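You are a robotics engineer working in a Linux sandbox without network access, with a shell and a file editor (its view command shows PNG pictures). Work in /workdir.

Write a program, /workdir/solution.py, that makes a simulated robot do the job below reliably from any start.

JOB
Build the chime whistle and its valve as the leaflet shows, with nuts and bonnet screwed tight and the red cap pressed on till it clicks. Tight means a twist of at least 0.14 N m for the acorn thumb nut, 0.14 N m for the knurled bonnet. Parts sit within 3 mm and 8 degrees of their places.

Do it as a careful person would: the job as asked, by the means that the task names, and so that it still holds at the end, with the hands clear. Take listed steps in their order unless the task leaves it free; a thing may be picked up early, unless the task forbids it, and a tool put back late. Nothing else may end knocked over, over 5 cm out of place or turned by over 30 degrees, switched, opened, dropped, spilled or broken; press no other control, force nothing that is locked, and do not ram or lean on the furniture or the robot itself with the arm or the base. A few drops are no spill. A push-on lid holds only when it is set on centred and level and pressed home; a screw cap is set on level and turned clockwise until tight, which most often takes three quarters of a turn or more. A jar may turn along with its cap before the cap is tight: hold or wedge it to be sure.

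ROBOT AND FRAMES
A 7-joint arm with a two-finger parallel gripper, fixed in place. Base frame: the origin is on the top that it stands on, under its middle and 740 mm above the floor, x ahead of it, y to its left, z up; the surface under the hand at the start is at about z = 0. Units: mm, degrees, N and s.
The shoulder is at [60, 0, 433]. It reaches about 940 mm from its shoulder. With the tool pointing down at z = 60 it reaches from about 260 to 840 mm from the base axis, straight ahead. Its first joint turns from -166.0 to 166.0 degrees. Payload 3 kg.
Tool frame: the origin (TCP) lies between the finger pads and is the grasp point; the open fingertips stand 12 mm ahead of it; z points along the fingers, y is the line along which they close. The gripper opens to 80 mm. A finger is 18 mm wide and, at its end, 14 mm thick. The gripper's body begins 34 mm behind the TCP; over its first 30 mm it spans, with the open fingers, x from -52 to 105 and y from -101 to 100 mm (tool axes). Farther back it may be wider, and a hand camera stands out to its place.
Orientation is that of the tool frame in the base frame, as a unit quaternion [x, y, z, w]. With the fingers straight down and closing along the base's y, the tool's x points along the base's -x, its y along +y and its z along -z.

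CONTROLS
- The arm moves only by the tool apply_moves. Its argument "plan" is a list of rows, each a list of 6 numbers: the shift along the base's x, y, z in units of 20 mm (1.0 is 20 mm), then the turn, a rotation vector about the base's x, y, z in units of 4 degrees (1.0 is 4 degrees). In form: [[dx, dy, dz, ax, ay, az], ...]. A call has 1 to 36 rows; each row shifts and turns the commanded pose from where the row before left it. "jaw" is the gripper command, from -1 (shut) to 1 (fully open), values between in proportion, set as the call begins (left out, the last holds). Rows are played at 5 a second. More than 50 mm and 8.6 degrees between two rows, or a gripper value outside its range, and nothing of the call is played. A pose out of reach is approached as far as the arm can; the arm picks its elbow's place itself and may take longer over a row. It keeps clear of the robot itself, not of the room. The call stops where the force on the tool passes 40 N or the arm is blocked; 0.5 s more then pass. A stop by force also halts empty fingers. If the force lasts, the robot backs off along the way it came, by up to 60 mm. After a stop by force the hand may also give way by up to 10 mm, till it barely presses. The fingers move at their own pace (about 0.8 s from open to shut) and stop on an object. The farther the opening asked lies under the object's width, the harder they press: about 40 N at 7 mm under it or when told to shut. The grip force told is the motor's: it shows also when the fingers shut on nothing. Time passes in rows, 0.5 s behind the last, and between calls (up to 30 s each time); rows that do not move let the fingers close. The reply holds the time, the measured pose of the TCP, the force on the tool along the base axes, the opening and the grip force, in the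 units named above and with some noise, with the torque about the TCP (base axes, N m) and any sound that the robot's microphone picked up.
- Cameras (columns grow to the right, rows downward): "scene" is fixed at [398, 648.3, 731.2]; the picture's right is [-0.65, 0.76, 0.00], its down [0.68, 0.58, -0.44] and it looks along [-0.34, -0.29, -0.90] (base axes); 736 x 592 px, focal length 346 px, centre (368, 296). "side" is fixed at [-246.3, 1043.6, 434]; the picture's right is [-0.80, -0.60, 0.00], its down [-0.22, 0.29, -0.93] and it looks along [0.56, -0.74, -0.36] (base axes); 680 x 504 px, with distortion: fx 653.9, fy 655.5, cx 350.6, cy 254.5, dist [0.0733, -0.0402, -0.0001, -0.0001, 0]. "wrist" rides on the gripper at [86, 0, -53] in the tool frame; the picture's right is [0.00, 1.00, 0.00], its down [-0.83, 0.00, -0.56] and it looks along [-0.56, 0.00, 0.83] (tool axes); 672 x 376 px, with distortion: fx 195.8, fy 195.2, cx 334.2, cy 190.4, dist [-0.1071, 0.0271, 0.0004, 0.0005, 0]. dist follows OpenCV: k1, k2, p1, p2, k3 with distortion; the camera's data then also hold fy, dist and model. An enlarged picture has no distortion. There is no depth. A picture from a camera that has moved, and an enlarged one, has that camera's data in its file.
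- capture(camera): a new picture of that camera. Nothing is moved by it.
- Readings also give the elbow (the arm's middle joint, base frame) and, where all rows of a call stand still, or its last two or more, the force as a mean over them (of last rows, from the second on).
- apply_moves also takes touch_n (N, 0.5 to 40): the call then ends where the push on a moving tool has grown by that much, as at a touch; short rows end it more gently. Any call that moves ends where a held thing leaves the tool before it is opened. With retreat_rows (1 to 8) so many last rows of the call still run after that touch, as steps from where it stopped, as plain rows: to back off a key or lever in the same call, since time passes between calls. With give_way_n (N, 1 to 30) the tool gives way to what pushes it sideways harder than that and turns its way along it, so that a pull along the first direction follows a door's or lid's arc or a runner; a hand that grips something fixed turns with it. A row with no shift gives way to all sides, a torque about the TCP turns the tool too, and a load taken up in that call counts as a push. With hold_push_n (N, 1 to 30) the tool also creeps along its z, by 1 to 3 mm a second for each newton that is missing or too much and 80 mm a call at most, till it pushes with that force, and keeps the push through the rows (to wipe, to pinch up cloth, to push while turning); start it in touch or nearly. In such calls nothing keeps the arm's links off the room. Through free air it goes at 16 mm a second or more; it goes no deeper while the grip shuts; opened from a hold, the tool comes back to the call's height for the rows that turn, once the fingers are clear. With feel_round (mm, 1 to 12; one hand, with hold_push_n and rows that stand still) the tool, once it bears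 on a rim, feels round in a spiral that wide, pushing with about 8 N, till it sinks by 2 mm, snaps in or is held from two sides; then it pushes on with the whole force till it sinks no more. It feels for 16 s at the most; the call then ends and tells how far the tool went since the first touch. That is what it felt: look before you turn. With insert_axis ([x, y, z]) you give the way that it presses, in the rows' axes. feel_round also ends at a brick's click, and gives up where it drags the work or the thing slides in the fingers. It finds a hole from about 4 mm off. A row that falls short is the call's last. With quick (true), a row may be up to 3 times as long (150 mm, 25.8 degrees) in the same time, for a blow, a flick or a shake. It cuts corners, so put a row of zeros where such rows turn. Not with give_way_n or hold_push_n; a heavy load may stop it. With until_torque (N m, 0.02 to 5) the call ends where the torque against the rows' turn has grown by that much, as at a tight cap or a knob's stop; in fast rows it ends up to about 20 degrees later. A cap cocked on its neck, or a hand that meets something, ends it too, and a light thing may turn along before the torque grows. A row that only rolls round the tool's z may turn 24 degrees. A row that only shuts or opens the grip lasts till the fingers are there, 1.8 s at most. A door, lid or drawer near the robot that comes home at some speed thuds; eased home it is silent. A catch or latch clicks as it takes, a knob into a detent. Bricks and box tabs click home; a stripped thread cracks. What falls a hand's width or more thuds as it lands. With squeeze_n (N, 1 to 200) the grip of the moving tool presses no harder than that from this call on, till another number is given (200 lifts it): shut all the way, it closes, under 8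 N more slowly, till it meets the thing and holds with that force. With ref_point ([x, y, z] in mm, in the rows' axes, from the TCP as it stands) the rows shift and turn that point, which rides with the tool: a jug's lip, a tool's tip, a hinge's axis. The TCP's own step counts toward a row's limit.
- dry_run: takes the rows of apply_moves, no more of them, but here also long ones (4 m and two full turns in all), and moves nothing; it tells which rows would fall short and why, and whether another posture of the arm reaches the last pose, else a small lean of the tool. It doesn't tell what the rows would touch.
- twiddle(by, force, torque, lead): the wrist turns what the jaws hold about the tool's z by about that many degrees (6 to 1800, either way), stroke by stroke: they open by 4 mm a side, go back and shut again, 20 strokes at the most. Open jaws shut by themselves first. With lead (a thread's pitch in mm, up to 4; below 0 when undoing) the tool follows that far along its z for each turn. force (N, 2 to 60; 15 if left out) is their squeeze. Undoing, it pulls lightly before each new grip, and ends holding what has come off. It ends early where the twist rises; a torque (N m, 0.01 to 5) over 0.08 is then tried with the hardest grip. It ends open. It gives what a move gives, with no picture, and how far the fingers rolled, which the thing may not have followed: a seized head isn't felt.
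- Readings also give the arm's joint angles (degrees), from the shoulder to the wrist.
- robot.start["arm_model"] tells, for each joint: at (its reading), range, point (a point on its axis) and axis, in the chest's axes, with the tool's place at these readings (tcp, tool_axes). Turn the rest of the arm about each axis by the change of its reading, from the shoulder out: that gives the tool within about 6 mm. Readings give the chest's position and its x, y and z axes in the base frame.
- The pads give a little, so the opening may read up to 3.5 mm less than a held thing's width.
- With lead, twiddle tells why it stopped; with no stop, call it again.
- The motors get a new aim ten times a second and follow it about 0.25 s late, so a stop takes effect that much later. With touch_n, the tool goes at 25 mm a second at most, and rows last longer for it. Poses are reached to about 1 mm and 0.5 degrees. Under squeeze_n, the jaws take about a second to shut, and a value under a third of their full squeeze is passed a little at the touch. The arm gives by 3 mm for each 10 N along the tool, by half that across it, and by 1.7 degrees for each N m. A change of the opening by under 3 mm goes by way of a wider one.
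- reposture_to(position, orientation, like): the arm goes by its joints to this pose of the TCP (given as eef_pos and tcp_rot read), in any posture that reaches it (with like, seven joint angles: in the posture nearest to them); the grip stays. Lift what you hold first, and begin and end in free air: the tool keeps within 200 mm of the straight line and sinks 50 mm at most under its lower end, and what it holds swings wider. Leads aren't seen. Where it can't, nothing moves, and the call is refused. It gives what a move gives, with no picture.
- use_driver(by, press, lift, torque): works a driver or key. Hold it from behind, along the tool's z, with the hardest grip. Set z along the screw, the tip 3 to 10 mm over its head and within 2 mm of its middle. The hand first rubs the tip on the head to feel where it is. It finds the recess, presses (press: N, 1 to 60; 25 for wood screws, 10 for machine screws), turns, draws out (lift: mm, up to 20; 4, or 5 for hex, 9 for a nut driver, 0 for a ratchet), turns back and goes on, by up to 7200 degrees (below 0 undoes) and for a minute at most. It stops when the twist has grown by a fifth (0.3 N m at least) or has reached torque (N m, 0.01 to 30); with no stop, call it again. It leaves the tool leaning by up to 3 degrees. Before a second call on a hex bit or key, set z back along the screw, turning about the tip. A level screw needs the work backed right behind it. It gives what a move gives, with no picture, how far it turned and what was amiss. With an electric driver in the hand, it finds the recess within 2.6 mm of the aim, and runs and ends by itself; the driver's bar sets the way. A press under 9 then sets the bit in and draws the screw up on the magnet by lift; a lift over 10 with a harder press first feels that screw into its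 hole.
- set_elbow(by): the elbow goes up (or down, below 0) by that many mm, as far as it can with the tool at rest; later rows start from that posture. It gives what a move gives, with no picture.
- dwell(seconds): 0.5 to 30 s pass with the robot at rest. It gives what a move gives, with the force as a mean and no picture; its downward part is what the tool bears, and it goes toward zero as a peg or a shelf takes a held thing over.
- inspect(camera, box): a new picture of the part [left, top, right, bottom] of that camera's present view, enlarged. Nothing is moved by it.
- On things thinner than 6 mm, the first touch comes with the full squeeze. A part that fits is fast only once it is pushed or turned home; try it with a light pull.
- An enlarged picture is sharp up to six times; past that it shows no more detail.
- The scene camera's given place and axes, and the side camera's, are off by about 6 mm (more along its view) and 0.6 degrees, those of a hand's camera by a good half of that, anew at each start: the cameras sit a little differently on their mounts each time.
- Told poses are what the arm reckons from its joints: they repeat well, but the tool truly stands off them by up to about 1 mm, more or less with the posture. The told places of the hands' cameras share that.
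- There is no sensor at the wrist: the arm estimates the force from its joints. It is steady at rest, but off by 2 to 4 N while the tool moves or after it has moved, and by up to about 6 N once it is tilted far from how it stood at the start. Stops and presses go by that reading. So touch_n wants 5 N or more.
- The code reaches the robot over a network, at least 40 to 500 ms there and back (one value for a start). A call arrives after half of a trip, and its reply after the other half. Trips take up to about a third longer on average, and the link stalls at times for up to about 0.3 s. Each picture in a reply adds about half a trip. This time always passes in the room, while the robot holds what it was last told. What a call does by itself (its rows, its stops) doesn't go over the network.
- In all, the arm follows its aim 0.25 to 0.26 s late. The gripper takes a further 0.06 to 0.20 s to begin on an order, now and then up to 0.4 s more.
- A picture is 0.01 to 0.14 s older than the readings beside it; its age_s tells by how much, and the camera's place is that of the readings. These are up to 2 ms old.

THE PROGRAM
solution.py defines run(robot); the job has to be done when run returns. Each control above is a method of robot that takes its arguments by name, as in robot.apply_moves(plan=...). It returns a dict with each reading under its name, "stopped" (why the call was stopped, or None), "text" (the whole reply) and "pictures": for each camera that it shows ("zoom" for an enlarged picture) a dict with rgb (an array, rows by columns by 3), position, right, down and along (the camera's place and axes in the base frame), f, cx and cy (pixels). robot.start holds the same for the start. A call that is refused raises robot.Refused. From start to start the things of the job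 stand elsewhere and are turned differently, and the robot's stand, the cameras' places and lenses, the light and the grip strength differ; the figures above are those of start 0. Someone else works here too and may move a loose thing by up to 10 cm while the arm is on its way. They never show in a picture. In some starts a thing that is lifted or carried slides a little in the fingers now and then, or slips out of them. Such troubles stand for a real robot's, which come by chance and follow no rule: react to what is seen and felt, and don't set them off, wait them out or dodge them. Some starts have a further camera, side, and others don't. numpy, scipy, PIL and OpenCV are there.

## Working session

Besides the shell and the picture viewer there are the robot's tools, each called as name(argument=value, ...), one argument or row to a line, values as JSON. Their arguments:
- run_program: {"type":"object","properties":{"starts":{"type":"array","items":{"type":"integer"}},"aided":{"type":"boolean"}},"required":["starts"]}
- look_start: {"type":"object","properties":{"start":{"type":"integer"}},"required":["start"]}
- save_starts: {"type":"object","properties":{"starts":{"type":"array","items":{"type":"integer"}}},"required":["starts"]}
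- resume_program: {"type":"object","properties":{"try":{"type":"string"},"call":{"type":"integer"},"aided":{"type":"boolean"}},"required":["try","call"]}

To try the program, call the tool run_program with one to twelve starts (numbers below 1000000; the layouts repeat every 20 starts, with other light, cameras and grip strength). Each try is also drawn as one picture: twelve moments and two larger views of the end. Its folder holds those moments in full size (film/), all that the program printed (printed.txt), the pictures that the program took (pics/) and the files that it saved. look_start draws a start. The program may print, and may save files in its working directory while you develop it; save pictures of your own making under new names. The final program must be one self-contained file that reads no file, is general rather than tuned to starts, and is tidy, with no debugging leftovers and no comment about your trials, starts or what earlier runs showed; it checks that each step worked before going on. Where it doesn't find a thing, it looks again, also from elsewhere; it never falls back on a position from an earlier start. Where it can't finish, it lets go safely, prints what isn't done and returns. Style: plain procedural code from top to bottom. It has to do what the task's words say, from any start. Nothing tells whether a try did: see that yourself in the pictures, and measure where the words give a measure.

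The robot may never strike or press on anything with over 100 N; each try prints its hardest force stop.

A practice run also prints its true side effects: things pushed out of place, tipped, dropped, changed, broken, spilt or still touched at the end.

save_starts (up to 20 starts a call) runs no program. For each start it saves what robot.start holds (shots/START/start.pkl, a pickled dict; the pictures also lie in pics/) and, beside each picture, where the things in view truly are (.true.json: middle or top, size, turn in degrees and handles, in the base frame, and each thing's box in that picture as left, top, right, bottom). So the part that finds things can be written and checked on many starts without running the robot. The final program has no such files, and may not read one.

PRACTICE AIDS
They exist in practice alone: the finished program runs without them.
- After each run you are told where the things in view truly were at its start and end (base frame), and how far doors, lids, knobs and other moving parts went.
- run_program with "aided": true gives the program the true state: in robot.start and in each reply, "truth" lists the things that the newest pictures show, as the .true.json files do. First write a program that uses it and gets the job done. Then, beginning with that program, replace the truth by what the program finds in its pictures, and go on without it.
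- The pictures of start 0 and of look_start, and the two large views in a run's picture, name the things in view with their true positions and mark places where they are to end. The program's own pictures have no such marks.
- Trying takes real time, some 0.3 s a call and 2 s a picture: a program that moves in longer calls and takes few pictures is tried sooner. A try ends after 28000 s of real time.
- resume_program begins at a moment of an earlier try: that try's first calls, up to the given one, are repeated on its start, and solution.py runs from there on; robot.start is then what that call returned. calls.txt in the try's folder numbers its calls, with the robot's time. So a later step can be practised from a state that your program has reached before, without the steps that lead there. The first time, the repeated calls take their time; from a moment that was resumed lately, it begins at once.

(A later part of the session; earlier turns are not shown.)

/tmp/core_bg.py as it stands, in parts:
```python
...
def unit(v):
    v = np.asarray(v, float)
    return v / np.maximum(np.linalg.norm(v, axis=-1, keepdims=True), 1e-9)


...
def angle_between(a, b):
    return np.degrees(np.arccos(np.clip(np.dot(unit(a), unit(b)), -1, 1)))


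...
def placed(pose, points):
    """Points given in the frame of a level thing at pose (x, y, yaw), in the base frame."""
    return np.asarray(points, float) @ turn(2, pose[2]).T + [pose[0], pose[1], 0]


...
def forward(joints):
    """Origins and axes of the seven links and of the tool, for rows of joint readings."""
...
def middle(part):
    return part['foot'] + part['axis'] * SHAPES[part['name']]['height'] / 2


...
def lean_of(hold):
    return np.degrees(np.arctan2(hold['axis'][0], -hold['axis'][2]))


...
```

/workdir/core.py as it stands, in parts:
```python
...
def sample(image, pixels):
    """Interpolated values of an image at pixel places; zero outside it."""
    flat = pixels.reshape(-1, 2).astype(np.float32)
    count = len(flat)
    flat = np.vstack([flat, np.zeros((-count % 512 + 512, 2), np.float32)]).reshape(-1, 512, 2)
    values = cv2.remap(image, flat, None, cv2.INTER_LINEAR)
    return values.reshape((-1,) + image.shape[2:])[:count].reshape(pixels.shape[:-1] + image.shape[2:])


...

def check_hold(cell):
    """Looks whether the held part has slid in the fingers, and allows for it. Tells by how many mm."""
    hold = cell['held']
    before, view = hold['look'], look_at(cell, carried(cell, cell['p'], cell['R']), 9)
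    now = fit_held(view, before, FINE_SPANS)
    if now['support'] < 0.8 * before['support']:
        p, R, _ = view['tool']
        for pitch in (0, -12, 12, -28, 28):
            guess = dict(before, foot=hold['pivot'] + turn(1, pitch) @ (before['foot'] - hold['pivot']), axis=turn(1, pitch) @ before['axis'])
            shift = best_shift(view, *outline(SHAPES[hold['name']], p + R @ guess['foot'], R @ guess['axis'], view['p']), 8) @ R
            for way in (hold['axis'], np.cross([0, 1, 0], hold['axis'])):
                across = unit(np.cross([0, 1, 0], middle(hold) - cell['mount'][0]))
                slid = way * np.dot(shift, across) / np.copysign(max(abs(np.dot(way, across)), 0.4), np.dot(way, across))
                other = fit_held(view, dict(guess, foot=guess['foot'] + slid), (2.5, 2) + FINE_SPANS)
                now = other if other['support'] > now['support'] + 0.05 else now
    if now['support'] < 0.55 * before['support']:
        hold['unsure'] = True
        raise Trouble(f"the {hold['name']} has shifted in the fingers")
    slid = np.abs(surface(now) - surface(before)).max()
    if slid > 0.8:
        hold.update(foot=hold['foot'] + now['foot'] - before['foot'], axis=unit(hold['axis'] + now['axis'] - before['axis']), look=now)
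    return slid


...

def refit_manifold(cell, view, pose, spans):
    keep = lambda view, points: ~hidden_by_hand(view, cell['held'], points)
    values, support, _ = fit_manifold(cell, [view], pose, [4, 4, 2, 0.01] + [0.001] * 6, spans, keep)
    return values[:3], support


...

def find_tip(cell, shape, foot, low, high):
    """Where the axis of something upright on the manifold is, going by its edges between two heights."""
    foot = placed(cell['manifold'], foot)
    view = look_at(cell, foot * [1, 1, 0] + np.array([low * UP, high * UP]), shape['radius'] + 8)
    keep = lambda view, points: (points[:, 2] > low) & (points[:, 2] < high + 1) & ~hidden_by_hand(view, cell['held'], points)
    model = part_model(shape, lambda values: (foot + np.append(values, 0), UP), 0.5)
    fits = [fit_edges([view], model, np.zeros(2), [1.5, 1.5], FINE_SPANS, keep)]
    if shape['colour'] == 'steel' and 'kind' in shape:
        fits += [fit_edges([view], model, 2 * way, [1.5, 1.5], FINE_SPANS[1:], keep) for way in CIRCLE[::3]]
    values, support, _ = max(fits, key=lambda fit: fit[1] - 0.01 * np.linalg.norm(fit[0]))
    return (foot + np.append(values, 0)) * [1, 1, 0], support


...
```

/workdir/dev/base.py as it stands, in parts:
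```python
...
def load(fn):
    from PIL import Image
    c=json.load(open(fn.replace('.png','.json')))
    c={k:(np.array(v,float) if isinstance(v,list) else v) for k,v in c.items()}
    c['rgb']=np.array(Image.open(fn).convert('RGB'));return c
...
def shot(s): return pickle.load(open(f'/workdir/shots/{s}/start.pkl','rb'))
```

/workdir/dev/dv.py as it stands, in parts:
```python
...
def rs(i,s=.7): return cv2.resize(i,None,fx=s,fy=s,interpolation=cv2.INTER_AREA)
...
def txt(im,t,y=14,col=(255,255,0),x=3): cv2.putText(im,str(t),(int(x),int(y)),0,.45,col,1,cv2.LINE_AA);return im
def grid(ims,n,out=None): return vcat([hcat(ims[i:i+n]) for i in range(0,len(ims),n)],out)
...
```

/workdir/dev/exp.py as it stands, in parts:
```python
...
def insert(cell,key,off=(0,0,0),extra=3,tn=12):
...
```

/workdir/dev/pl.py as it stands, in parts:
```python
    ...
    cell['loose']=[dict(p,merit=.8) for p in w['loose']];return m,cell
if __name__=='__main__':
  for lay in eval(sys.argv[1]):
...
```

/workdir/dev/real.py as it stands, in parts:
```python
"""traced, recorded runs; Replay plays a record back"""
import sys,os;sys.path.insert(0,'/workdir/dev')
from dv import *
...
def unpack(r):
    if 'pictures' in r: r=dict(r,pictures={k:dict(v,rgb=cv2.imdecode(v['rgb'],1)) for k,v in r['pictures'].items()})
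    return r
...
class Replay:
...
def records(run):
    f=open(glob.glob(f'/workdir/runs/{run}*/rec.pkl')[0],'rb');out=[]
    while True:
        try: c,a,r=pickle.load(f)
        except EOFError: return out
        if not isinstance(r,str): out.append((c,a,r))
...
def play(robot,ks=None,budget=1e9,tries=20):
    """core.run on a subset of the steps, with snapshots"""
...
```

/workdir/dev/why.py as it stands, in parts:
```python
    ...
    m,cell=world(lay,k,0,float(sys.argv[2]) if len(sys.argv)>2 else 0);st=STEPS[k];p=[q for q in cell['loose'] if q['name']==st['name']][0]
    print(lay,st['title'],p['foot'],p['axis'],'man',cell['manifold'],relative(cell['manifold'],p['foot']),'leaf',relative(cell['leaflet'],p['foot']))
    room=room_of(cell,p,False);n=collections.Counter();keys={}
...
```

```bash
cd /workdir && awk '/^336 /{f=1} f' runs/020_start12/trace.txt | sed 's/ joi=.*//; s/; the commanded pose.*//' | cut -c1-200 | head -32; python3 - <<'E'
import sys;sys.path.insert(0,'dev')
from real import *
R=records('020_start12')
ims=[txt(rs(unpack(R[k][2])['pictures']['zoom']['rgb'],.62),k) for k in (319,323,330,331,341,349)if 'pictures' in R[k][2]]
print([k for k in range(330,352) if R[k][0]=='inspect'])
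for k in range(316,352):
    for t in R[k][2].get('truth',[]):
        if 'cap' in t['name'] or 'plunger' in t['name']: print(k,t)
grid(ims,2,'/tmp/a.png')
E
```

```text
336 apply_m plan=4x[  0.    0.  -13.5   0.    0.    0. ] touch_n=12 -> tim=682.9 eef=[362.0, 97.8, 118.6] for=[0.7, 0.5, 1.9] wri=[-0.01, 0.02, 0.03] ope=20.7
    TEXT stopped in row 4: the force on the tool changed by as much as was asked
337 apply_m plan=1x[0. 0. 0. 0. 0. 0.] jaw=-0.25 -> tim=684.2 eef=[361.4, 97.6, 118.0] for=[0.3, -0.1, 0.0] wri=[0.0, 0.15, 0.07] ope=29.6
338 apply_m plan=2x[ 1.4  0.6 19.4  0.1  0.1  0.1] -> tim=685.6 eef=[362.8, 98.3, 137.6] for=[0.2, 0.7, 1.0] wri=[0.05, 0.13, -0.04] ope=29.6
339 apply_m plan=3x[1.4 0.7 8.6 0.  0.  0. ] -> tim=687.1 eef=[364.1, 98.9, 146.1] for=[-0.2, 1.7, 0.1] wri=[-0.17, 0.04, 0.07] ope=29.6
340 inspect box=[294, 176, 369, 246] ->
341 apply_m plan=4x[ -6.5  -2.4  10.4   0.    0.  -12.3] jaw=-1.0 -> tim=689.9 eef=[357.8, 96.4, 156.1] for=[1.2, 0.8, 0.0] wri=[-0.07, 0.18, -0.13] ope=0.0
342 inspect box=[205, 83, 396, 318] ->
343 apply_m plan=3x[  0.   0. -20.   0.   0.   0.] -> tim=692.6 eef=[357.8, 96.4, 136.6] for=[0.2, 0.0, 0.7] wri=[0.06, 0.15, 0.09] ope=0.0
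344 apply_m plan=17x[  0.   0. -38.   0.   0.   0.] touch_n=25 -> tim=695.1 eef=[358.5, 96.7, 129.5] for=[-0.4, -0.3, 2.4] wri=[0.08, 0.08, 0.06] ope=0.0
    TEXT heard: snap | stopped in row 8: the force on the tool changed by as much as was asked
345 apply_m plan=3x[0.  0.  7.5 0.  0.  0. ] -> tim=696.7 eef=[357.4, 96.2, 135.6] for=[0.5, 1.0, 0.7] wri=[-0.09, 0.11, -0.08] ope=0.0
346 apply_m plan=17x[  0.   0. -38.   0.   0.   0.] touch_n=36 -> tim=699.5 eef=[359.0, 97.2, 129.3] for=[0.9, -0.2, 4.8] wri=[0.03, 0.13, 0.15] ope=0.0
    TEXT stopped in row 9: the force on the tool changed by as much as was asked
347 apply_m plan=3x[ 2.7  1.3 20.   0.1 -0.3  0.2] -> tim=701.0 eef=[361.5, 98.1, 148.6] for=[0.3, 0.3, -0.3] wri=[0.03, 0.15, -0.13] ope=0.0
348 apply_m plan=4x[ 2.5  0.9 32.2  0.   0.   0. ] -> tim=702.8 eef=[363.7, 98.6, 180.7] for=[0.6, 0.2, 1.5] wri=[0.09, 0.16, -0.08] ope=0.0
349 inspect box=[300, 152, 361, 211] ->
## red cap: the cap has not clicked
350 apply_m plan=3x[ -5.   -1.9 -24.5  -0.1   0.3  -0.2] jaw=-1.0 -> tim=705.3 eef=[358.7, 96.9, 156.4] for=[0.8, 1.0, 1.2] wri=[-0.07, 0.14, 0.14] ope=0.0
351 inspect box=[205, 82, 396, 317] ->
352 apply_m plan=3x[  0.   0. -20.   0.   0.   0.] -> tim=708.0 eef=[359.0, 97.4, 136.8] for=[0.7, -0.4, 0.3] wri=[0.04, 0.09, 0.0] ope=0.0
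353 apply_m plan=17x[  0.   0. -38.   0.   0.   0.] touch_n=25 -> tim=710.5 eef=[359.1, 96.8, 129.3] for=[0.8, 0.9, 2.0] wri=[-0.09, 0.13, -0.07] ope=0.0
    TEXT stopped in row 8: the force on the tool changed by as much as was asked
354 apply_m plan=3x[0.  0.  7.7 0.  0.  0. ] -> tim=712.1 eef=[359.1, 97.1, 136.4] for=[-0.4, 0.3, 0.1] wri=[-0.06, 0.0, -0.08] ope=0.0
355 apply_m plan=17x[  0.   0. -38.   0.   0.   0.] touch_n=36 -> tim=715.0 eef=[360.2, 97.2, 129.3] for=[-0.4, 0.3, 3.1] wri=[0.01, 0.04, -0.07] ope=0.0
    TEXT stops so far: 1, the hardest at 44 N | stopped in row 9: the force on the tool passed its limit at 44 N (the readings are from after the stop)
356 apply_m plan=2x[ 0.  0. 20.  0.  0.  0.] -> tim=716.4 eef=[360.3, 97.1, 148.0] for=[0.4, 0.1, 0.1] wri=[0.03, -0.04, -0.12] ope=0.0
    TEXT stops so far: 1, the hardest at 44 N
357 apply_m plan=4x[ 0.1 -0.1 31.7  0.   0.   0. ] -> tim=718.1 eef=[360.8, 97.6, 180.3] for=[1.2, 1.3, -0.1] wri=[-0.02, 0.21, -0.09] ope=0.0
    TEXT stops so far: 1, the hardest at 44 N
358 inspect box=[302, 157, 362, 214] ->
## red cap: the cap has not clicked
[330, 331, 340, 342, 349, 351]
316 {'name': 'valve plunger', 'centre': [357.0, 96.0, 88.0], 'size': [13.0, 13.0, 44.0], 'yaw': 27.0, 'tilt': 0, 'foot_top_z': [66.0, 110.0]}
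317 {'name': 'valve plunger', 'centre': [357.0, 96.0, 88.0], 'size': [13.0, 13.0, 44.0], 'yaw': 27.0, 'tilt': 0, 'foot_top_z': [66.0, 110.0]}
318 {'name': 'valve plunger', 'centre': [357.0, 96.0, 88.0], 'size': [13.0, 13.0, 44.0], 'yaw': 27.0, 'tilt': 0, 'foot_top_z': [66.0, 110.0]}
319 {'name': 'valve plunger', 'centre': [357.0, 96.0, 88.0], 'size': [13.0, 13.0, 44.0], 'yaw': 27.0, 'tilt': 0, 'foot_top_z': [66.0, 110.0]}
320 {'name': 'valve plunger', 'centre': [357.0, 96.0, 88.0], 'size': [13.0, 13.0, 44.0], 'yaw': 27.0, 'tilt': 0, 'foot_top_z': [66.0, 110.0]}
321 {'name': 'valve plunger', 'centre': [357.0, 96.0, 88.0], 'size': [13.0, 13.0, 44.0], 'yaw': 27.0, 'tilt': 0, 'foot_top_z': [66.0, 110.0]}
322 {'name': 'valve plunger', 'centre': [357.0, 96.0, 88.0], 'size': [13.0, 13.0, 44.0], 'yaw': 27.0, 'tilt': 0, 'foot_top_z': [66.0, 110.0]}
323 {'name': 'valve plunger', 'centre': [357.0, 96.0, 88.0], 'size': [13.0, 13.0, 44.0], 'yaw': 27.0, 'tilt': 0, 'foot_top_z': [66.0, 110.0]}
324 {'name': 'valve plunger', 'centre': [357.0, 96.0, 88.0], 'size': [13.0, 13.0, 44.0], 'yaw': 27.0, 'tilt': 0, 'foot_top_z': [66.0, 110.0]}
325 {'name': 'valve plunger', 'centre': [357.0, 96.0, 88.0], 'size': [13.0, 13.0, 44.0], 'yaw': 27.0, 'tilt': 0, 'foot_top_z': [66.0, 110.0]}
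326 {'name': 'valve plunger', 'centre': [357.0, 96.0, 88.0], 'size': [13.0, 13.0, 44.0], 'yaw': 27.0, 'tilt': 0, 'foot_top_z': [66.0, 110.0]}
327 {'name': 'valve plunger', 'centre': [357.0, 96.0, 88.0], 'size': [13.0, 13.0, 44.0], 'yaw': 27.0, 'tilt': 0, 'foot_top_z': [66.0, 110.0]}
328 {'name': 'valve plunger', 'centre': [357.0, 96.0, 88.0], 'size': [13.0, 13.0, 44.0], 'yaw': 27.0, 'tilt': 0, 'foot_top_z': [66.0, 110.0]}
329 {'name': 'valve plunger', 'centre': [357.0, 96.0, 88.0], 'size': [13.0, 13.0, 44.0], 'yaw': 27.0, 'tilt': 0, 'foot_top_z': [66.0, 110.0]}
330 {'name': 'valve plunger', 'centre': [357.0, 96.0, 88.0], 'size': [13.0, 13.0, 44.0], 'yaw': 27.0, 'tilt': 0, 'foot_top_z': [66.0, 110.0]}
331 {'name': 'valve plunger', 'centre': [357.0, 96.0, 88.0], 'size': [13.0, 13.0, 44.0], 'yaw': 27.0, 'tilt': 0, 'foot_top_z': [66.0, 110.0]}
332 {'name': 'valve plunger', 'centre': [357.0, 96.0, 88.0], 'size': [13.0, 13.0, 44.0], 'yaw': 27.0, 'tilt': 0, 'foot_top_z': [66.0, 110.0]}
333 {'name': 'valve plunger', 'centre': [357.0, 96.0, 88.0], 'size': [13.0, 13.0, 44.0], 'yaw': 27.0, 'tilt': 0, 'foot_top_z': [66.0, 110.0]}
334 {'name': 'valve plunger', 'centre': [357.0, 97.0, 88.0], 'size': [13.0, 13.0, 44.0], 'yaw': 26.0, 'tilt': 1, 'foot_top_z': [66.0, 110.0]}
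335 {'name': 'valve plunger', 'centre': [357.0, 97.0, 88.0], 'size': [13.0, 13.0, 44.0], 'yaw': 26.0, 'tilt': 1, 'foot_top_z': [66.0, 110.0]}
336 {'name': 'valve plunger', 'centre': [357.0, 97.0, 88.0], 'size': [13.0, 13.0, 44.0], 'yaw': 25.0, 'tilt': 5, 'foot_top_z': [66.0, 111.0]}
337 {'name': 'valve plunger', 'centre': [357.0, 97.0, 88.0], 'size': [13.0, 13.0, 44.0], 'yaw': 25.0, 'tilt': 0, 'foot_top_z': [66.0, 110.0]}
338 {'name': 'valve plunger', 'centre': [357.0, 97.0, 88.0], 'size': [13.0, 13.0, 44.0], 'yaw': 25.0, 'tilt': 0, 'foot_top_z': [66.0, 110.0]}
339 {'name': 'valve plunger', 'centre': [357.0, 97.0, 88.0], 'size': [13.0, 13.0, 44.0], 'yaw': 25.0, 'tilt': 0, 'foot_top_z': [66.0, 110.0]}
340 {'name': 'valve plunger', 'centre': [357.0, 97.0, 88.0], 'size': [13.0, 13.0, 44.0], 'yaw': 25.0, 'tilt': 0, 'foot_top_z': [66.0, 110.0]}
341 {'name': 'valve plunger', 'centre': [357.0, 97.0, 88.0], 'size': [13.0, 13.0, 44.0], 'yaw': 25.0, 'tilt': 0, 'foot_top_z': [66.0, 110.0]}
342 {'name': 'valve plunger', 'centre': [357.0, 97.0, 88.0], 'size': [13.0, 13.0, 44.0], 'yaw': 25.0, 'tilt': 0, 'foot_top_z': [66.0, 110.0]}
343 {'name': 'valve plunger', 'centre': [357.0, 97.0, 88.0], 'size': [13.0, 13.0, 44.0], 'yaw': 25.0, 'tilt': 0, 'foot_top_z': [66.0, 110.0]}
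344 {'name': 'valve plunger', 'centre': [357.0, 97.0, 88.0], 'size': [13.0, 13.0, 44.0], 'yaw': 25.0, 'tilt': 0, 'foot_top_z': [66.0, 110.0]}
345 {'name': 'valve plunger', 'centre': [357.0, 97.0, 88.0], 'size': [13.0, 13.0, 44.0], 'yaw': 25.0, 'tilt': 0, 'foot_top_z': [66.0, 110.0]}
346 {'name': 'valve plunger', 'centre': [357.0, 97.0, 88.0], 'size': [13.0, 13.0, 44.0], 'yaw': 25.0, 'tilt': 0, 'foot_top_z': [66.0, 110.0]}
347 {'name': 'valve plunger', 'centre': [357.0, 97.0, 88.0], 'size': [13.0, 13.0, 44.0], 'yaw': 25.0, 'tilt': 0, 'foot_top_z': [66.0, 110.0]}
348 {'name': 'valve plunger', 'centre': [357.0, 97.0, 88.0], 'size': [13.0, 13.0, 44.0], 'yaw': 25.0, 'tilt': 0, 'foot_top_z': [66.0, 110.0]}
349 {'name': 'valve plunger', 'centre': [357.0, 97.0, 88.0], 'size': [13.0, 13.0, 44.0], 'yaw': 25.0, 'tilt': 0, 'foot_top_z': [66.0, 110.0]}
350 {'name': 'valve plunger', 'centre': [357.0, 97.0, 88.0], 'size': [13.0, 13.0, 44.0], 'yaw': 25.0, 'tilt': 0, 'foot_top_z': [66.0, 110.0]}
351 {'name': 'valve plunger', 'centre': [357.0, 97.0, 88.0], 'size': [13.0, 13.0, 44.0], 'yaw': 25.0, 'tilt': 0, 'foot_top_z': [66.0, 110.0]}
```

View /workdir/runs/020_start12/film.png

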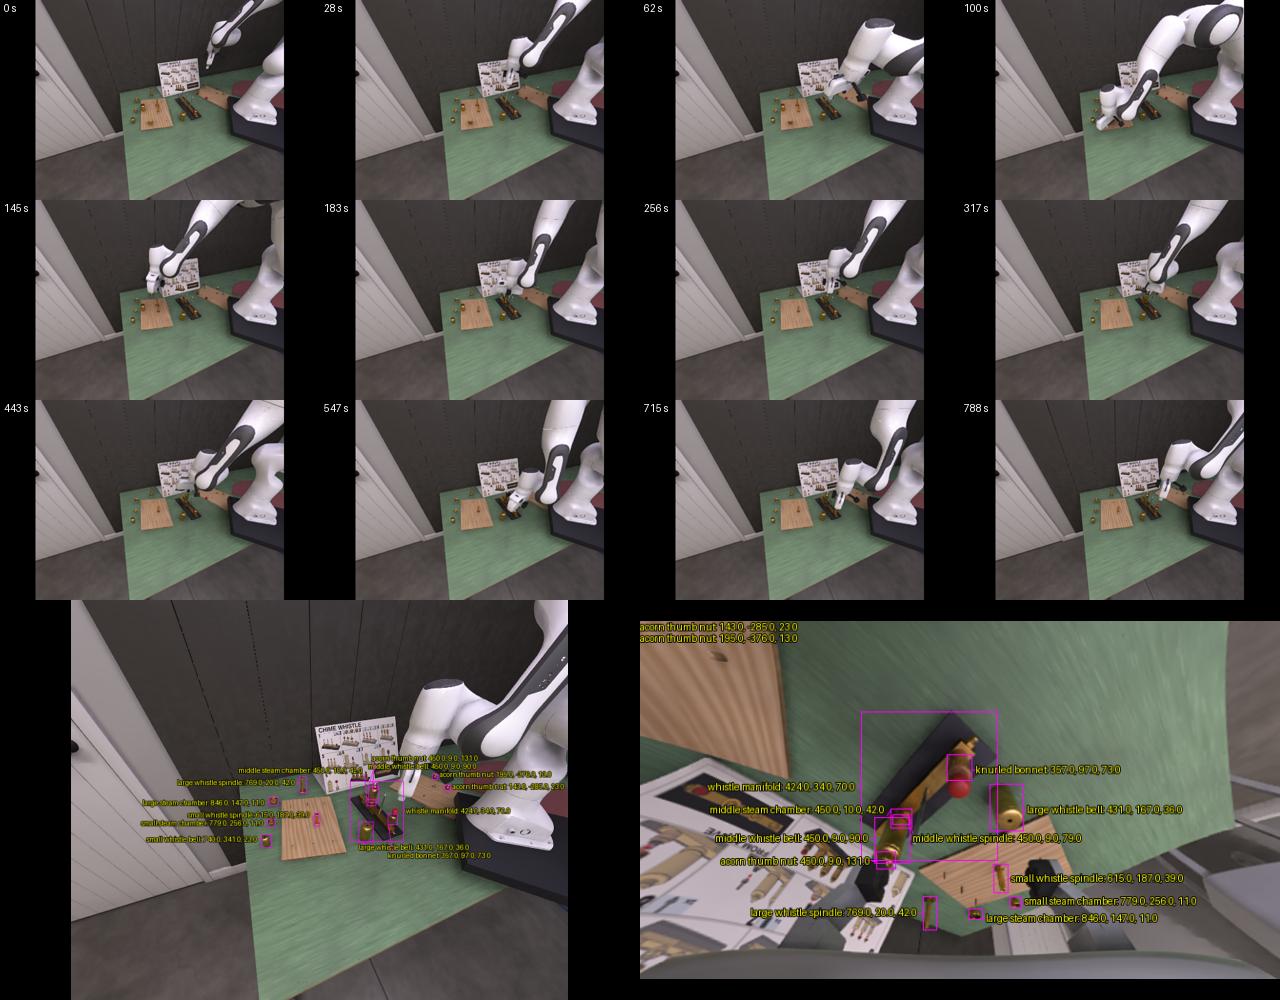

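View /tmp/a.png

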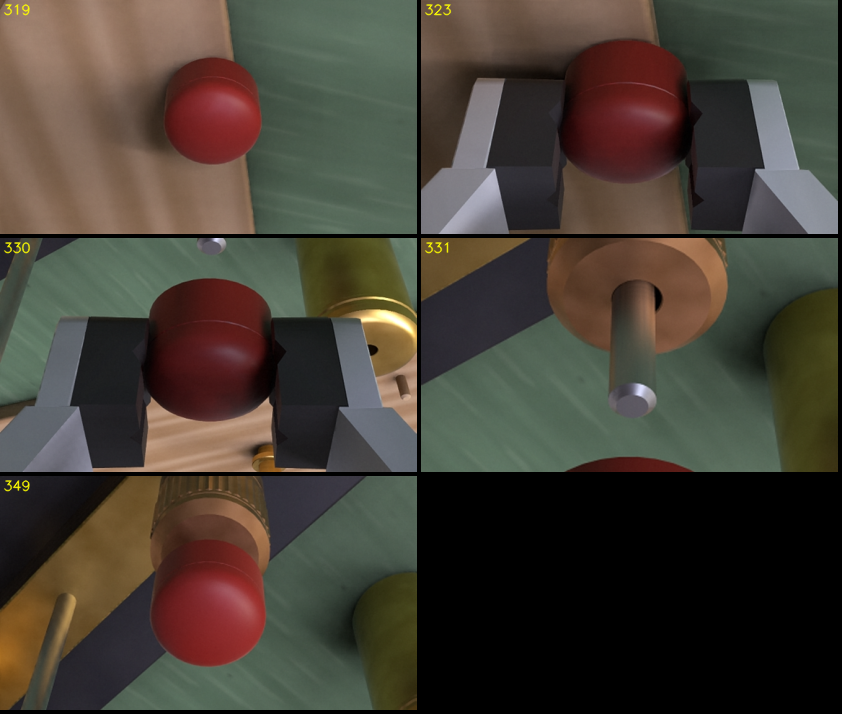

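```bash
cd /workdir && grep -h "heard" runs/020_*/trace.txt | cut -c1-120; python3 - <<'E'
import sys;sys.path.insert(0,'dev')
from real import *
R=records('020_start12')
print({k:v for k,v in R[344][2].items() if k not in('truth',)})
E
cat > dev/rp.py <<'E'
"""replay with vision diagnostics: python3 dev/rp.py run steps"""
import sys,os;sys.path.insert(0,'/workdir/dev')
from real import *
def hook(name,fmt):
    f=getattr(core,name)
    def g(*a,**k):
        r=f(*a,**k);s=fmt(r,*a)
        if s is not None: print(f'  {RB.n} {name}',s)
        return r
    setattr(core,name,g)
def near_truth(c):
    T=[t for t in RB.truth or [] if 'manifold' not in t['name']];t=min(T,key=lambda t:np.linalg.norm(np.array(t['centre'])-c),default=None)
    return t and ((c-t['centre']).round(1),t['tilt'])
if __name__=='__main__':
    RB=Replay(sys.argv[1])
    hook('confirm',lambda r,cell,p:(p['name'],r and (round(r['merit'],2),round(r['seen'],2),round(angle_between(r['axis'],UP),1),near_truth(middle(r)),(middle(r)-middle(p)).round(1))).__repr__().replace('np.float64','').replace('np.float32','').replace('array',''))
    hook('check_hold',lambda r,cell:f"slid {r:.1f} sup {cell['held']['look']['support']:.2f} lean {lean_of(cell['held']):.0f}")
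    hook('find_tip',lambda r,cell,sh,foot,*a:f"{(r[0]-placed(cell['manifold'],foot))[:2]} sup {r[1]:.2f}")
    hook('refit_manifold',lambda r,cell,*a:f"{r[0]-cell['manifold']} sup {r[1]:.2f}")
    fp=core.fit_part;L=[]
    def fit_part_(*a,**k): r=fp(*a,**k);L.append(r);return r
    core.fit_part=fit_part_
    hook('seated',lambda r,cell,st,h:f"{r} {st['title']} "+str([(round(float(p['foot'][2]-h),1),round(float(s),2)) for p,s in L[-3:]]))
    play(RB,eval(sys.argv[2]) if len(sys.argv)>2 else None,1e9,6)
E
(python3 dev/rp.py 020_start12 "[1,4,7,10,12,13,14,15]" > /tmp/r12.txt &  python3 dev/rp.py 020_start31 "[2,5,8,12,13,14,15]" > /tmp/r31.txt; wait); cat /tmp/r12.txt | head -62; cat /tmp/r31.txt
```

```text
    TEXT heard: thud
    TEXT heard: snap | stopped in row 8: the force on the tool changed by as much as was asked; the commanded pose now l
{'stopped': "stopped in row 8: the force on the tool changed by as much as was asked; the commanded pose now lies on the row's line, as far along as the tool got", 'text': "time: 695.1\neef_pos: [358.5, 96.7, 129.5]\ntcp_rot: [-0.001, 1.0, 0.0, 0.0]\nforce: [-0.4, -0.3, 2.4]\nwrist_torque: [0.08, 0.08, 0.06]\nopening: 0.0\ngrasp_force: 20.7\njoint angles: [13.9, 13.3, -1.4, 167.6, -19.9, -1.0, 32.4]\nelbow: [209.1, 34.9, 722.0]\njoints allow a turn about the tool's z of: [150.0, -280.0]\nchest position: [0.1, -0.1, 433.0]\nchest axes: [[1.0, 0.0, 0.0001], [0.0, 1.0, 0.0], [-0.0001, 0.0, 1.0]]\nheard: snap\nstopped in row 8: the force on the tool changed by as much as was asked; the commanded pose now lies on the row's line, as far along as the tool got", 'time': 695.1, 'eef_pos': [358.5, 96.7, 129.5], 'tcp_rot': [-0.001, 1.0, 0.0, 0.0], 'force': [-0.4, -0.3, 2.4], 'wrist_torque': [0.08, 0.08, 0.06], 'opening': 0.0, 'grasp_force':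 20.7, 'joint angles': [13.9, 13.3, -1.4, 167.6, -19.9, -1.0, 32.4], 'elbow': [209.1, 34.9, 722.0], "joints allow a turn about the tool's z of": [150.0, -280.0], 'chest position': [0.1, -0.1, 433.0], 'chest axes': [[1.0, 0.0, 0.0001], [0.0, 1.0, 0.0], [-0.0001, 0.0, 1.0]], 'heard': 'snap', 'stopped in row 8': "the force on the tool changed by as much as was asked; the commanded pose now lies on the row's line, as far along as the tool got"}
  47 confirm ('middle chamber', ((0.83), (1.0), (0.0), (([-0.8, -0.5, -0.5]), 0), ([0.3, 0.5, 0. ])))
  56 refit_manifold [-0.26 -0.32  0.02] sup 0.71
  58 check_hold slid 0.7 sup 0.76 lean -0
  59 find_tip [-0.33  0.64] sup 0.94
  66 seated True middle chamber [(-0.0, 0.8), (0.4, 0.79), (-0.5, 0.79)]
  70 confirm ('middle spindle', ((0.81), (1.0), (0.0), (([0.1, 0.1, 0. ]), 0), ([-0.3,  1.2,  0. ])))
[77 146s] middle spindle: the middle spindle slipped out of the fingers
  84 confirm ('middle spindle', ((0.82), (1.0), (0.0), (([-0.1,  0.2,  0. ]), 0), ([0.5, 0.2, 0. ])))
  93 refit_manifold [ 0.73  0.67 -0.05] sup 0.66
  95 check_hold slid 0.3 sup 0.79 lean -0
  96 find_tip [ 0.1  -0.76] sup 0.78
  103 seated True middle spindle [(-1.3, 0.85), (-1.1, 0.83), (-1.9, 0.87)]
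  107 confirm ('middle bell', ((0.75), (0.99), (0.0), (([ 0.2, -0. ,  0. ]), 0), ([-0.2,  0.3,  0. ])))
[113 207s] middle bell: the middle bell has shifted in the fingers
[114 208s] middle bell: the middle bell slipped out of the fingers
  123 confirm ('middle bell', ((0.83), (0.79), (0.0), (([ 0.4, -0.3,  0. ]), 0), ([0.4, 0.6, 0. ])))
  133 refit_manifold [-0.31 -0.72  0.04] sup 0.69
  135 check_hold slid 0.2 sup 0.86 lean 0
  136 find_tip [-0.43 -0.28] sup 0.87
  143 seated True middle bell [(-0.9, 0.79), (-0.0, 0.81), (-1.2, 0.79)]
  149 confirm ('nut', ((0.63), (1.0), (0.0), (([ 0.9,  0.3, -0.5]), 0), ([ 1.5, -0. ,  0. ])))
  153 confirm ('nut', ((0.76), (1.0), (0.0), (([-0.3,  0.4, -0.5]), 0), ([-1.3,  0. , -0. ])))
  162 refit_manifold [-0.21  0.39 -0.06] sup 0.78
  164 check_hold slid 0.5 sup 0.65 lean -0
  165 find_tip [-0.01 -0.56] sup 0.87
  174 seated True nut on the middle bell [(-1.0, 0.68), (-0.4, 0.69), (-1.5, 0.68)]
  178 refit_manifold [-0.06  0.23  0.14] sup 0.66
  201 seated True nut on the middle bell [(-0.3, 0.69), (0.2, 0.68), (-1.1, 0.68)]
  205 confirm ('spring', ((0.89), (0.68), (0.0), (([-1.5,  0.5,  0. ]), 0), ([-0.1,  0.6, -0. ])))
[212 438s] spring: the arm cannot go there (it found no way there; nothing moved)
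[212 438s] spring: the arm cannot go there (it found no way there; nothing moved)
[212 438s] spring: the arm cannot go there (it found no way there; nothing moved)
  216 refit_manifold [-0.6  -0.21 -0.14] sup 0.56
  218 check_hold slid 1.9 sup 0.72 lean -11
  219 find_tip [0.57 0.64] sup 0.67
  226 seated True spring [(-1.2, 0.69), (2.7, 0.41), (-3.0, 0.67)]
  232 confirm ('plunger', ((0.75), (1.0), (0.0), (([0.8, 1.4, 0. ]), 0), ([1.6, 0.7, 0. ])))
  241 refit_manifold [ 0.92  0.02 -0.04] sup 0.56
  243 check_hold slid 0.1 sup 0.63 lean -0
  244 find_tip [-0.49  1.83] sup 0.83
  252 seated True plunger [(0.9, 0.73), (1.5, 0.75), (-2.4, 0.6)]
  256 confirm ('bonnet', ((0.89), (1.0), (0.0), (([-0.4, -0.3, -0.5]), 0), ([-2.5,  3.6, -0. ])))
  265 refit_manifold [0.27 0.35 0.19] sup 0.62
  267 check_hold slid 0.3 sup 0.86 lean -0
  268 find_tip [ 1.66 -1.04] sup 0.73
  278 seated True bonnet [(-0.0, 0.85), (0.3, 0.85), (-0.3, 0.84)]
  281 refit_manifold [ 0.29 -0.65 -0.14] sup 0.65
  316 seated True bonnet [(0.3, 0.81), (0.9, 0.81), (-0.2, 0.81)]
  319 confirm ('cap', ((0.85), (1.0), (0.0), (([146.1, 138.5,  -5.5]), 0), ([-1.7,  3.6, -0. ])))
  328 refit_manifold [-0.47 -0.07 -0.14] sup 0.67
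  330 check_hold slid 0.5 sup 0.70 lean -0
  331 find_tip [3.25 0.29] sup 0.74
  340 seated True red cap [(-0.1, 0.5), (2.3, 0.84), (-3.0, 0.5)]
  342 refit_manifold [ 0.15  0.18 -0.09] sup 0.63
  349 seated True red cap [(0.5, 0.83), (1.0, 0.82), (-3.0, 0.47)]
[349 703s] red cap: the cap has not clicked
  351 refit_manifold [ 0.33 -0.17 -0.  ] sup 0.68
  358 seated True red cap [(0.5, 0.81), (1.0, 0.8), (-3.2, 0.45)]
[358 718s] red cap: the cap has not clicked
  360 refit_manifold [-0.06 -0.1  -0.02] sup 0.66
  367 seated True red cap [(0.4, 0.81), (0.9, 0.81), (-0.1, 0.8)]
[367 734s] red cap: the cap has not clicked
  78 confirm ('nut', ((0.73), (1.0), (0.0), (([-0.1,  0.6, -0.5]), 0), ([-0.3, -0.7,  0. ])))
  101 confirm ('nut', ((0.75), (0.99), (0.0), (([ 0.1,  1.8, -0.5]), 0), ([-0.1,  0.2, -0. ])))
  126 confirm ('large chamber', ((0.8), (1.0), (52.4), (([-1.4,  0.8,  0.4]), 53), ([-1.5,  0.6, -0.6])))
  135 refit_manifold [-0.56 -0.13  0.  ] sup 0.72
  137 check_hold slid 0.5 sup 0.76 lean 48
  138 find_tip [-0.09  0.23] sup 0.83
  145 seated True large chamber [(2.8, 0.72), (3.3, 0.73), (2.0, 0.7)]
  150 confirm ('large spindle', ((0.69), (1.0), (97.4), (([-0.3, -0.3,  0.2]), 97), ([-0.3,  0. , -0.3])))
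  160 refit_manifold [0.05 0.06 0.21] sup 0.68
  162 check_hold slid 2.9 sup 0.66 lean -62
  163 find_tip [ 0.08 -0.25] sup 0.90
  170 seated True large spindle [(-0.7, 0.84), (1.8, 0.57), (-1.0, 0.84)]
  175 confirm ('large bell', ((0.64), (1.0), (90.9), (([-0.6,  1.4,  1.9]), 90), ([2.5, 1.9, 0.4])))
  180 confirm ('large bell', ((0.53), (0.99), (90.5), (([-0.2,  1.3,  1.7]), 90), ([ 0.4, -0.1, -0.2])))
  190 refit_manifold [-0.06 -0.52 -0.14] sup 0.58
  192 check_hold slid 0.8 sup 0.72 lean 64
  193 find_tip [0.15 0.39] sup 0.80
  200 seated True large bell [(1.2, 0.77), (1.8, 0.77), (0.5, 0.76)]
  204 confirm ('spring', ((0.81), (1.0), (0.0), (([0.3, 2.7, 0. ]), 0), ([ 0.5,  1.1, -0. ])))
[211 411s] spring: the arm cannot go there (it found no way there; nothing moved)
[211 411s] spring: the arm cannot go there (it found no way there; nothing moved)
[215 422s] spring: the arm cannot go there (it found no way there; nothing moved)
[215 422s] spring: the arm cannot go there (it found no way there; nothing moved)
[215 422s] spring: the arm cannot go there (it found no way there; nothing moved)
[217 429s] spring: the arm cannot go there (it found no way there; nothing moved)
[217 429s] Stopping: dev: too many tries. Not done: spring, plunger, bonnet, red cap.
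[227 443s] end, real 123 cpu 123
```

```bash
cd /workdir && cat > /tmp/t3.py <<'E'
import sys;sys.path.insert(0,'/workdir/dev')
from real import *
print([(j.get('range'),j.get('at')) for j in shot(0)['arm_model']['joints']] if isinstance(shot(0)['arm_model'],dict) and 'joints' in shot(0)['arm_model'] else shot(0)['arm_model'])
ok=[]
for r in (21,31,20,12):
    f=open(f'runs/020_start{r}/rec.pkl','rb');last=None
    while True:
        try: c,a,x=pickle.load(f)
        except EOFError: break
        if c=='reposture_to':
            q0,q1=np.array(last['joint angles']),np.array(a['like']);P=forward(np.linspace(q0,q1,30))[0][:,-1]
            sink=min(P[0,2],P[-1,2])-P[:,2].min();d=unit(P[-1]-P[0]);dev=np.linalg.norm(np.cross(P-P[0],d),axis=1).max()
            if isinstance(x,str): print(r,'REF',q0.round(),q1.round(),round(sink),round(dev))
            else:
                e=np.array(x['joint angles'])-q1;ok.append((sink,dev,np.abs(e).max()))
                if np.abs(e).max()>3 or sink>30 or q1[5]<0 or abs(q1[4])>90: print(r,'ok ',q0.round(),q1.round(),round(sink),round(dev),e.round(),round(x['time']-last['time'],1))
        if not isinstance(x,str) and 'eef_pos' in x: last=x
print(len(ok),np.max(ok,0))
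E
python3 /tmp/t3.py 2>&1 | sed 's/\. / /g; s/\.\]/]/g; s/  */ /g' | cut -c1-900
```

```text
{'at': [82.15, 2.73, 0.99, 144.83, -0.08, 32.46, 83.23], 'range': [[-164.0, 164.0], [-99.0, 99.0], [-164.0, 164.0], [6.0, 174.0], [-164.0, 164.0], [-33.0, 179.0], [-209.0, 119.0]], 'point': [[60.0, 0.0, 0.0], [60.0, 0.0, 0.0], [62.1, 14.9, 315.7], [71.9, 96.7, 311.8], [104.6, 370.4, 32.0], [104.6, 370.4, 32.0], [115.0, 457.8, -75.1]], 'axis': [[0.0, 0.0, 1.0], [-0.9906, 0.1367, 0.0], [0.0065, 0.0471, 0.9989], [-0.9928, 0.1195, 0.0008], [0.0634, 0.5328, -0.8439], [-0.993, 0.1183, 0.0001], [-0.0001, -0.0003, -1.0]], 'slides': [False, False, False, False, False, False, False], 'tcp': [115.0, 457.7, -175.1], 'tool_axes': [[-1.0, 0.0005, 0.0001], [0.0005, 1.0, -0.0003], [-0.0001, -0.0003, -1.0]]}
21 ok [-20 -4 2 167 1 18 -93] [ -6 -1 0 163 0 18 10] 0 2 [-13 -0 13 0 1 -0 -1] 3.5
21 ok [-19 -1 14 163 1 18 9] [-43 7 30 154 78 -4 -77] 0 33 [ 0 0 -0 -0 1 0 -1] 3.2
21 ok [-43 7 30 154 79 -4 -78] [ -67 16 46 145 154 -27 -163] 4 43 [-2 1 3 0 -3 -0 3] 2.8
21 ok [ -69 16 50 145 152 -27 -159] [-41 6 25 156 76 -5 -33] 5 40 [ 1 0 -1 -0 0 0 0] 4.0
21 ok [-40 6 23 156 76 -5 -33] [-13 -5 0 167 0 17 93] 0 29 [-4 -0 4 0 1 -0 -1] 3.8
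21 ok [ -2 14 -3 116 -7 42 39] [-40 -3 -1 137 -8 39 41] 0 34 [ 11 -0 -11 -0 -1 0 1] 2.6
21 ok [-79 -12 -0 160 -14 25 47] [-39 1 -0 164 -7 11 61] 0 28 [-9 -0 9 -0 -1 0 1] 33.9
21 ok [-48 1 9 164 -7 11 62] [ 1 14 -0 169 -0 -3 76] 0 25 [-0 -0 -0 -0 -2 0 2] 2.2
21 ok [-32 13 -2 156 2 12 10] [ -2 -1 -2 158 0 22 -0] 0 15 [-5 -0 5 0 1 -0 -1] 1.8
21 ok [-18 6 -1 154 0 20 11] [ 40 -6 0 172 -0 14 10] 0 52 [-5 -0 5 0 2 0 -1] 2.5
21 ok [ -5 14 1 157 -2 9 -178] [ 40 15 0 168 0 -3 -170] 0 28 [ 0 0 -2 -0 -6 -0 5] 4.9
21 ok [ 37 4 -40 158 8 22 -86] [ -4 1 0 158 -0 21 -195] 0 1 [ 21 -0 -21 -0 1 0 -1] 3.5
21 ok [ -68 -17 72 166 18 55 -198] [ -30 -15 29 169 6 53 -188] 0 5 [ 3 0 -3 0 -1 -0 1] 2.1
21 ok [ -68 -17 71 166 18 55 -198] [ -30 -15 28 169 6 53 -188] 0 5 [ 3 0 -3 0 -1 -0 1] 2.2
21 ok [ -67 -17 70 166 18 55 -198] [ -29 -15 28 169 6 53 -188] 0 5 [ 3 0 -3 -0 -1 0 1] 2.2
21 ok [ -68 -17 71 166 18 55 -198] [ -30 -15 28 169 6 53 -188] 0 5 [ 3 0 -4 0 -1 -0 1] 2.1
31 ok [-17 -8 0 172 0 16 -93] [ -4 -5 -0 168 0 17 10] 0 2 [-3 -0 3 0 0 0 0] 3.3
31 ok [ -7 -5 3 168 0 17 10] [-41 4 30 159 77 -4 -76] 0 31 [ 8 -0 -8 0 -1 1 1] 2.9
31 ok [-34 4 22 159 76 -3 -75] [ -76 13 56 151 153 -25 -161] 7 45 [-4 1 5 1 -3 -0 4] 2.7
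31 ok [ -80 14 61 151 150 -25 -157] [-46 3 31 162 75 -4 -32] 7 38 [ 2 0 -2 -0 2 -0 -2] 3.8
31 ok [ -52 -25 0 145 0 60 -143] [ -84 -25 0 145 0 60 -133] 0 17 [ 4 -0 -3 0 -2 -0 1] 1.7
31 ok [-112 3 -44 142 2 41 -45] [-115 -9 -29 150 -0 47 -156] 0 5 [ 3 -0 -3 0 -1 0 1] 3.4
31 ok [-112 -9 -32 150 -1 47 -155] [ -76 -3 -16 143 2 48 -157] 0 41 [-4 0 5 -0 0 0 -0] 2.8
31 ok [ -81 -3 -12 143 2 48 -158] [ -41 3 0 137 5 49 -159] 0 46 [-10 0 10 -0 -1 -0 1] 1.7
31 ok [ -51 3 11 137 4 49 -158] [-115 13 -35 131 4 30 33] 12 227 [ 3 1 -3 -0 2 0 -1] 6.7
31 ok [-58 16 -18 146 77 14 30] [ -7 18 5 160 147 -3 29] 0 89 [ 2 -0 -2 0 1 0 -0] 2.4
31 ok [ -5 16 5 163 138 -2 42] [ 24 15 3 165 69 -2 47] 0 22 [-0 -0 0 -0 -0 0 0] 2.4
31 ok [ 24 15 3 165 69 -2 47] [ 52 14 0 168 0 -2 53] 0 34 [ 1 0 0 -0 4 0 -2] 2.3
31 ok [ 40 -16 -0 159 10 44 -140] [-25 22 2 161 32 -15 5] 0 101 [-4 0 4 -1 5 -1 -4] 22.1
31 ok [-24 5 -3 150 -11 17 23] [ 36 3 -10 163 -19 8 43] 0 54 [-6 -0 5 0 -1 -0 1] 2.4
31 ok [-14 16 16 143 -5 63 -92] [ -73 5 27 151 41 81 -160] 0 17 [ 5 -0 -5 0 0 0 -0] 2.5
31 ok [ -29 16 19 139 20 41 -178] [ 11 31 15 127 -2 -1 -196] 9 43 [-1 0 1 -0 -3 0 2] 1.9
31 ok [ 20 46 7 91 -9 44 -188] [ 30 61 0 56 -5 90 -190] 0 7 [-2 -0 3 0 -3 -0 1] 1.8
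31 ok [ -9 31 5 107 20 83 -85] [-45 4 5 155 48 77 17] 0 27 [ 10 0 -10 -0 0 0 -1] 3.3
31 ok [-72 17 -1 134 1 29 16] [-87 15 38 142 78 -0 2] 0 32 [ 2 -0 -2 -0 0 1 -0] 2.6
31 REF [-84 15 36 142 78 0 2] [-101 13 78 149 155 -30 -13] 7 11
31 REF [-84 15 36 142 78 0 2] [-73 14 49 149 153 -24 -85] 2 16
31 ok [ 1 -25 0 145 0 60 28] [ 6 -5 -24 147 -76 18 30] 0 32 [-4 0 4 0 0 -1 -0] 2.6
31 REF [ 1 -5 -20 147 -76 18 30] [ 10 14 -49 149 -153 -24 31] 0 43
31 REF [ 1 -5 -20 147 -76 18 30] [ 22 18 -63 151 -141 -26 107] 2 48
31 REF [ 1 -5 -20 147 -76 18 30] [ 10 14 -49 149 -153 -24 31] 0 43
31 ok [ 1 -5 -20 147 -76 18 30] [-23 1 3 148 0 4 16] 0 12 [ 26 0 -26 -0 2 0 -2] 3.9
31 ok [ 3 1 -23 148 2 4 14] [-48 8 26 149 77 -10 3] 0 24 [ 1 -0 -1 1 -3 0 2] 2.9
31 REF [-47 7 25 149 74 -9 5] [-72 14 49 149 153 -24 -10] 1 41
31 ok [-30 -0 -6 159 -0 -6 69] [ 29 10 1 170 -0 -0 60] 0 79 [-0 0 -1 -0 -3 0 2] 2.7
20 ok [ -8 -10 -0 148 -0 49 -46] [ 44 6 0 152 -0 22 -92] 0 47 [-3 0 3 -0 -1 -0 1] 2.4
20 ok [ 55 10 -2 146 2 24 5] [ 38 -1 0 163 0 18 -8] 0 7 [ 7 -0 -8 0 -1 -0 0] 1.8
20 ok [ 45 -1 -7 163 -1 18 -8] [ 48 6 -0 152 0 22 92] 0 4 [ 4 0 -4 -0 1 0 -1] 3.5
20 ok [ 53 11 1 126 1 43 -49] [ 53 -9 -0 151 11 44 -139] 0 3 [-4 -0 4 0 1 -0 -1] 3.0
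20 ok [ 71 35 1 92 7 45 -39] [ 46 5 1 119 4 52 -69] 0 27 [ 4 -0 -4 0 1 -0 -0] 4.3
20 ok [ -26 -14 -1 157 5 47 -161] [ 4 -0 -2 164 4 21 -27] 0 15 [-11 -0 11 0 1 -0 -1] 20.8
20 ok [ -7 -0 10 164 5 20 -27] [ 34 14 -2 172 4 -5 107] 0 15 [-1 0 4 -0 8 0 -6] 4.0
20 ok [ -6 17 -9 141 5 23 101] [-12 -4 6 148 -17 33 83] 0 8 [ 5 0 -5 -0 -1 0 1] 1.6
20 ok [ -7 -4 1 148 -18 33 84] [ 36 -1 1 155 -9 25 82] 0 33 [-21 0 21 -0 0 0 -0] 8.5
20 ok [ 75 7 1 131 5 51 -159] [ 62 39 3 89 -3 62 -179] 0 19 [-3 0 3 -0 -2 0 1] 6.0
20 ok [ 48 52 7 59 -10 80 -200] [ 51 30 3 95 -6 67 -193] 0 7 [-3 -0 3 0 -2 0 1] 1.9
20 ok [ 48 30 7 95 -8 67 -192] [ 55 8 -0 131 -2 53 -186] 0 4 [-4 -0 4 0 -1 -0 0] 1.9
20 ok [ 60 16 -30 147 -80 8 -109] [ 72 15 -67 162 -154 -26 -36] 10 19 [ 1 -0 -1 0 0 0 -0] 2.6
20 REF [ 76 16 -71 163 -152 -27 -38] [ 65 17 -36 147 -75 7 -106] 9 19
20 REF [ 76 16 -71 163 -152 -27 -38] [ 61 15 -32 155 -76 -11 -23] 3 12
20 REF [ 76 16 -71 163 -152 -27 -38] [ 66 17 -36 147 -79 7 -117] 8 19
20 REF [ 76 16 -71 163 -152 -27 -38] [ 65 17 -36 148 -70 6 -96] 10 18
20 REF [ 76 16 -71 163 -152 -27 -38] [ 64 16 -35 149 -66 3 -84] 9 17
20 REF [ 76 16 -71 163 -152 -27 -38] [ 63 -5 -36 154 -76 16 -39] 13 47
20 REF [ 93 13 -86 162 -158 -31 -30] [ 93 15 -42 159 -79 -5 -103] 0 24
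20 ok [ 93 13 -86 162 -158 -31 -30] [ 76 17 -32 163 -91 -19 -38] 0 16 [-3 -0 3 0 -0 1 0] 2.7
20 REF [ 73 17 -29 163 -92 -19 -38] [ 60 21 22 164 -24 -8 -46] 0 23
20 REF [ 99 7 -49 153 -140 -25 18] [102 12 -29 154 -73 -3 -89] 0 9
12 ok [ 58 -26 2 143 1 77 -1] [ 3 -1 -0 162 0 19 -92] 0 68 [ 4 0 -4 -0 0 -0 -0] 7.1
12 ok [ 7 -1 -4 162 0 18 -92] [ 15 -8 -0 172 -0 16 10] 0 4 [-4 0 4 -0 2 0 -1] 4.3
12 ok [ 12 -8 4 172 2 16 9] [ -2 3 0 156 -0 20 -8] 0 9 [ 5 -0 -5 -0 1 0 -1] 2.5
12 ok [ 11 32 1 114 -1 33 -168] [ 1 -6 -0 158 0 28 -176] 0 22 [ 10 38 1 -44 -1 6 9] 1.2
12 ok [ 9 32 3 114 -3 34 -136] [ 2 -6 2 159 1 27 -99] 0 20 [ 5 -0 -5 0 -2 -0 1] 2.5
12 ok [ 10 24 -0 121 0 35 -12] [ 3 -0 -1 155 0 26 -10] 0 10 [ 4 -0 -4 0 0 0 0] 2.2
12 ok [ 2 -9 -0 158 -0 31 -11] [-46 -1 26 156 -7 23 -72] 0 7 [ 11 0 -11 -0 0 0 -0] 2.6
12 ok [ -94 7 53 155 -13 16 -134] [-143 15 80 153 -20 8 -196] 0 9 [-0 1 -0 -0 -5 0 4] 2.5
12 ok [ 46 9 -40 157 21 16 90] [ 24 8 -20 157 10 16 -53] 0 0 [-4 -0 4 -0 -2 0 2] 5.6
12 ok [ 20 8 -16 157 8 16 -51] [ 1 6 0 158 0 16 -195] 0 0 [-6 0 6 -0 -3 0 2] 4.5
12 ok [ -2 15 -2 152 -2 8 -86] [ 1 25 -11 147 0 -3 22] 0 2 [ 1 0 -1 0 1 -0 -1] 3.6
12 ok [ 3 24 -12 148 2 -2 20] [ 18 19 -6 146 75 -13 -24] 0 23 [ 1 -0 -1 1 -3 0 3] 2.8
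12 REF [ 19 19 -7 147 72 -12 -21] [ 34 14 0 145 148 -23 -68] 0 4
12 REF [ 19 19 -7 147 72 -12 -21] [ -2 -4 20 165 17 30 -161] 2 50
12 REF [ 19 19 -7 147 72 -12 -21] [ -4 -6 26 169 47 20 -125] 1 32
12 ok [ 14 -5 4 172 1 13 95] [-31 2 -0 162 0 16 -1] 0 32 [ 4 0 -4 -0 1 0 -1] 3.3
12 ok [ 25 9 -2 169 14 2 -144] [ 18 12 0 169 0 -1 -4] 0 1 [ 0 -0 -0 -0 -1 0 0] 5.9
12 ok [ 20 -4 -2 171 -1 14 -4] [-34 12 -14 170 -54 -4 37] 0 43 [ 2 0 -2 0 2 -1 -1] 7.1
194 [ 15.92 227.18 43.67]
```

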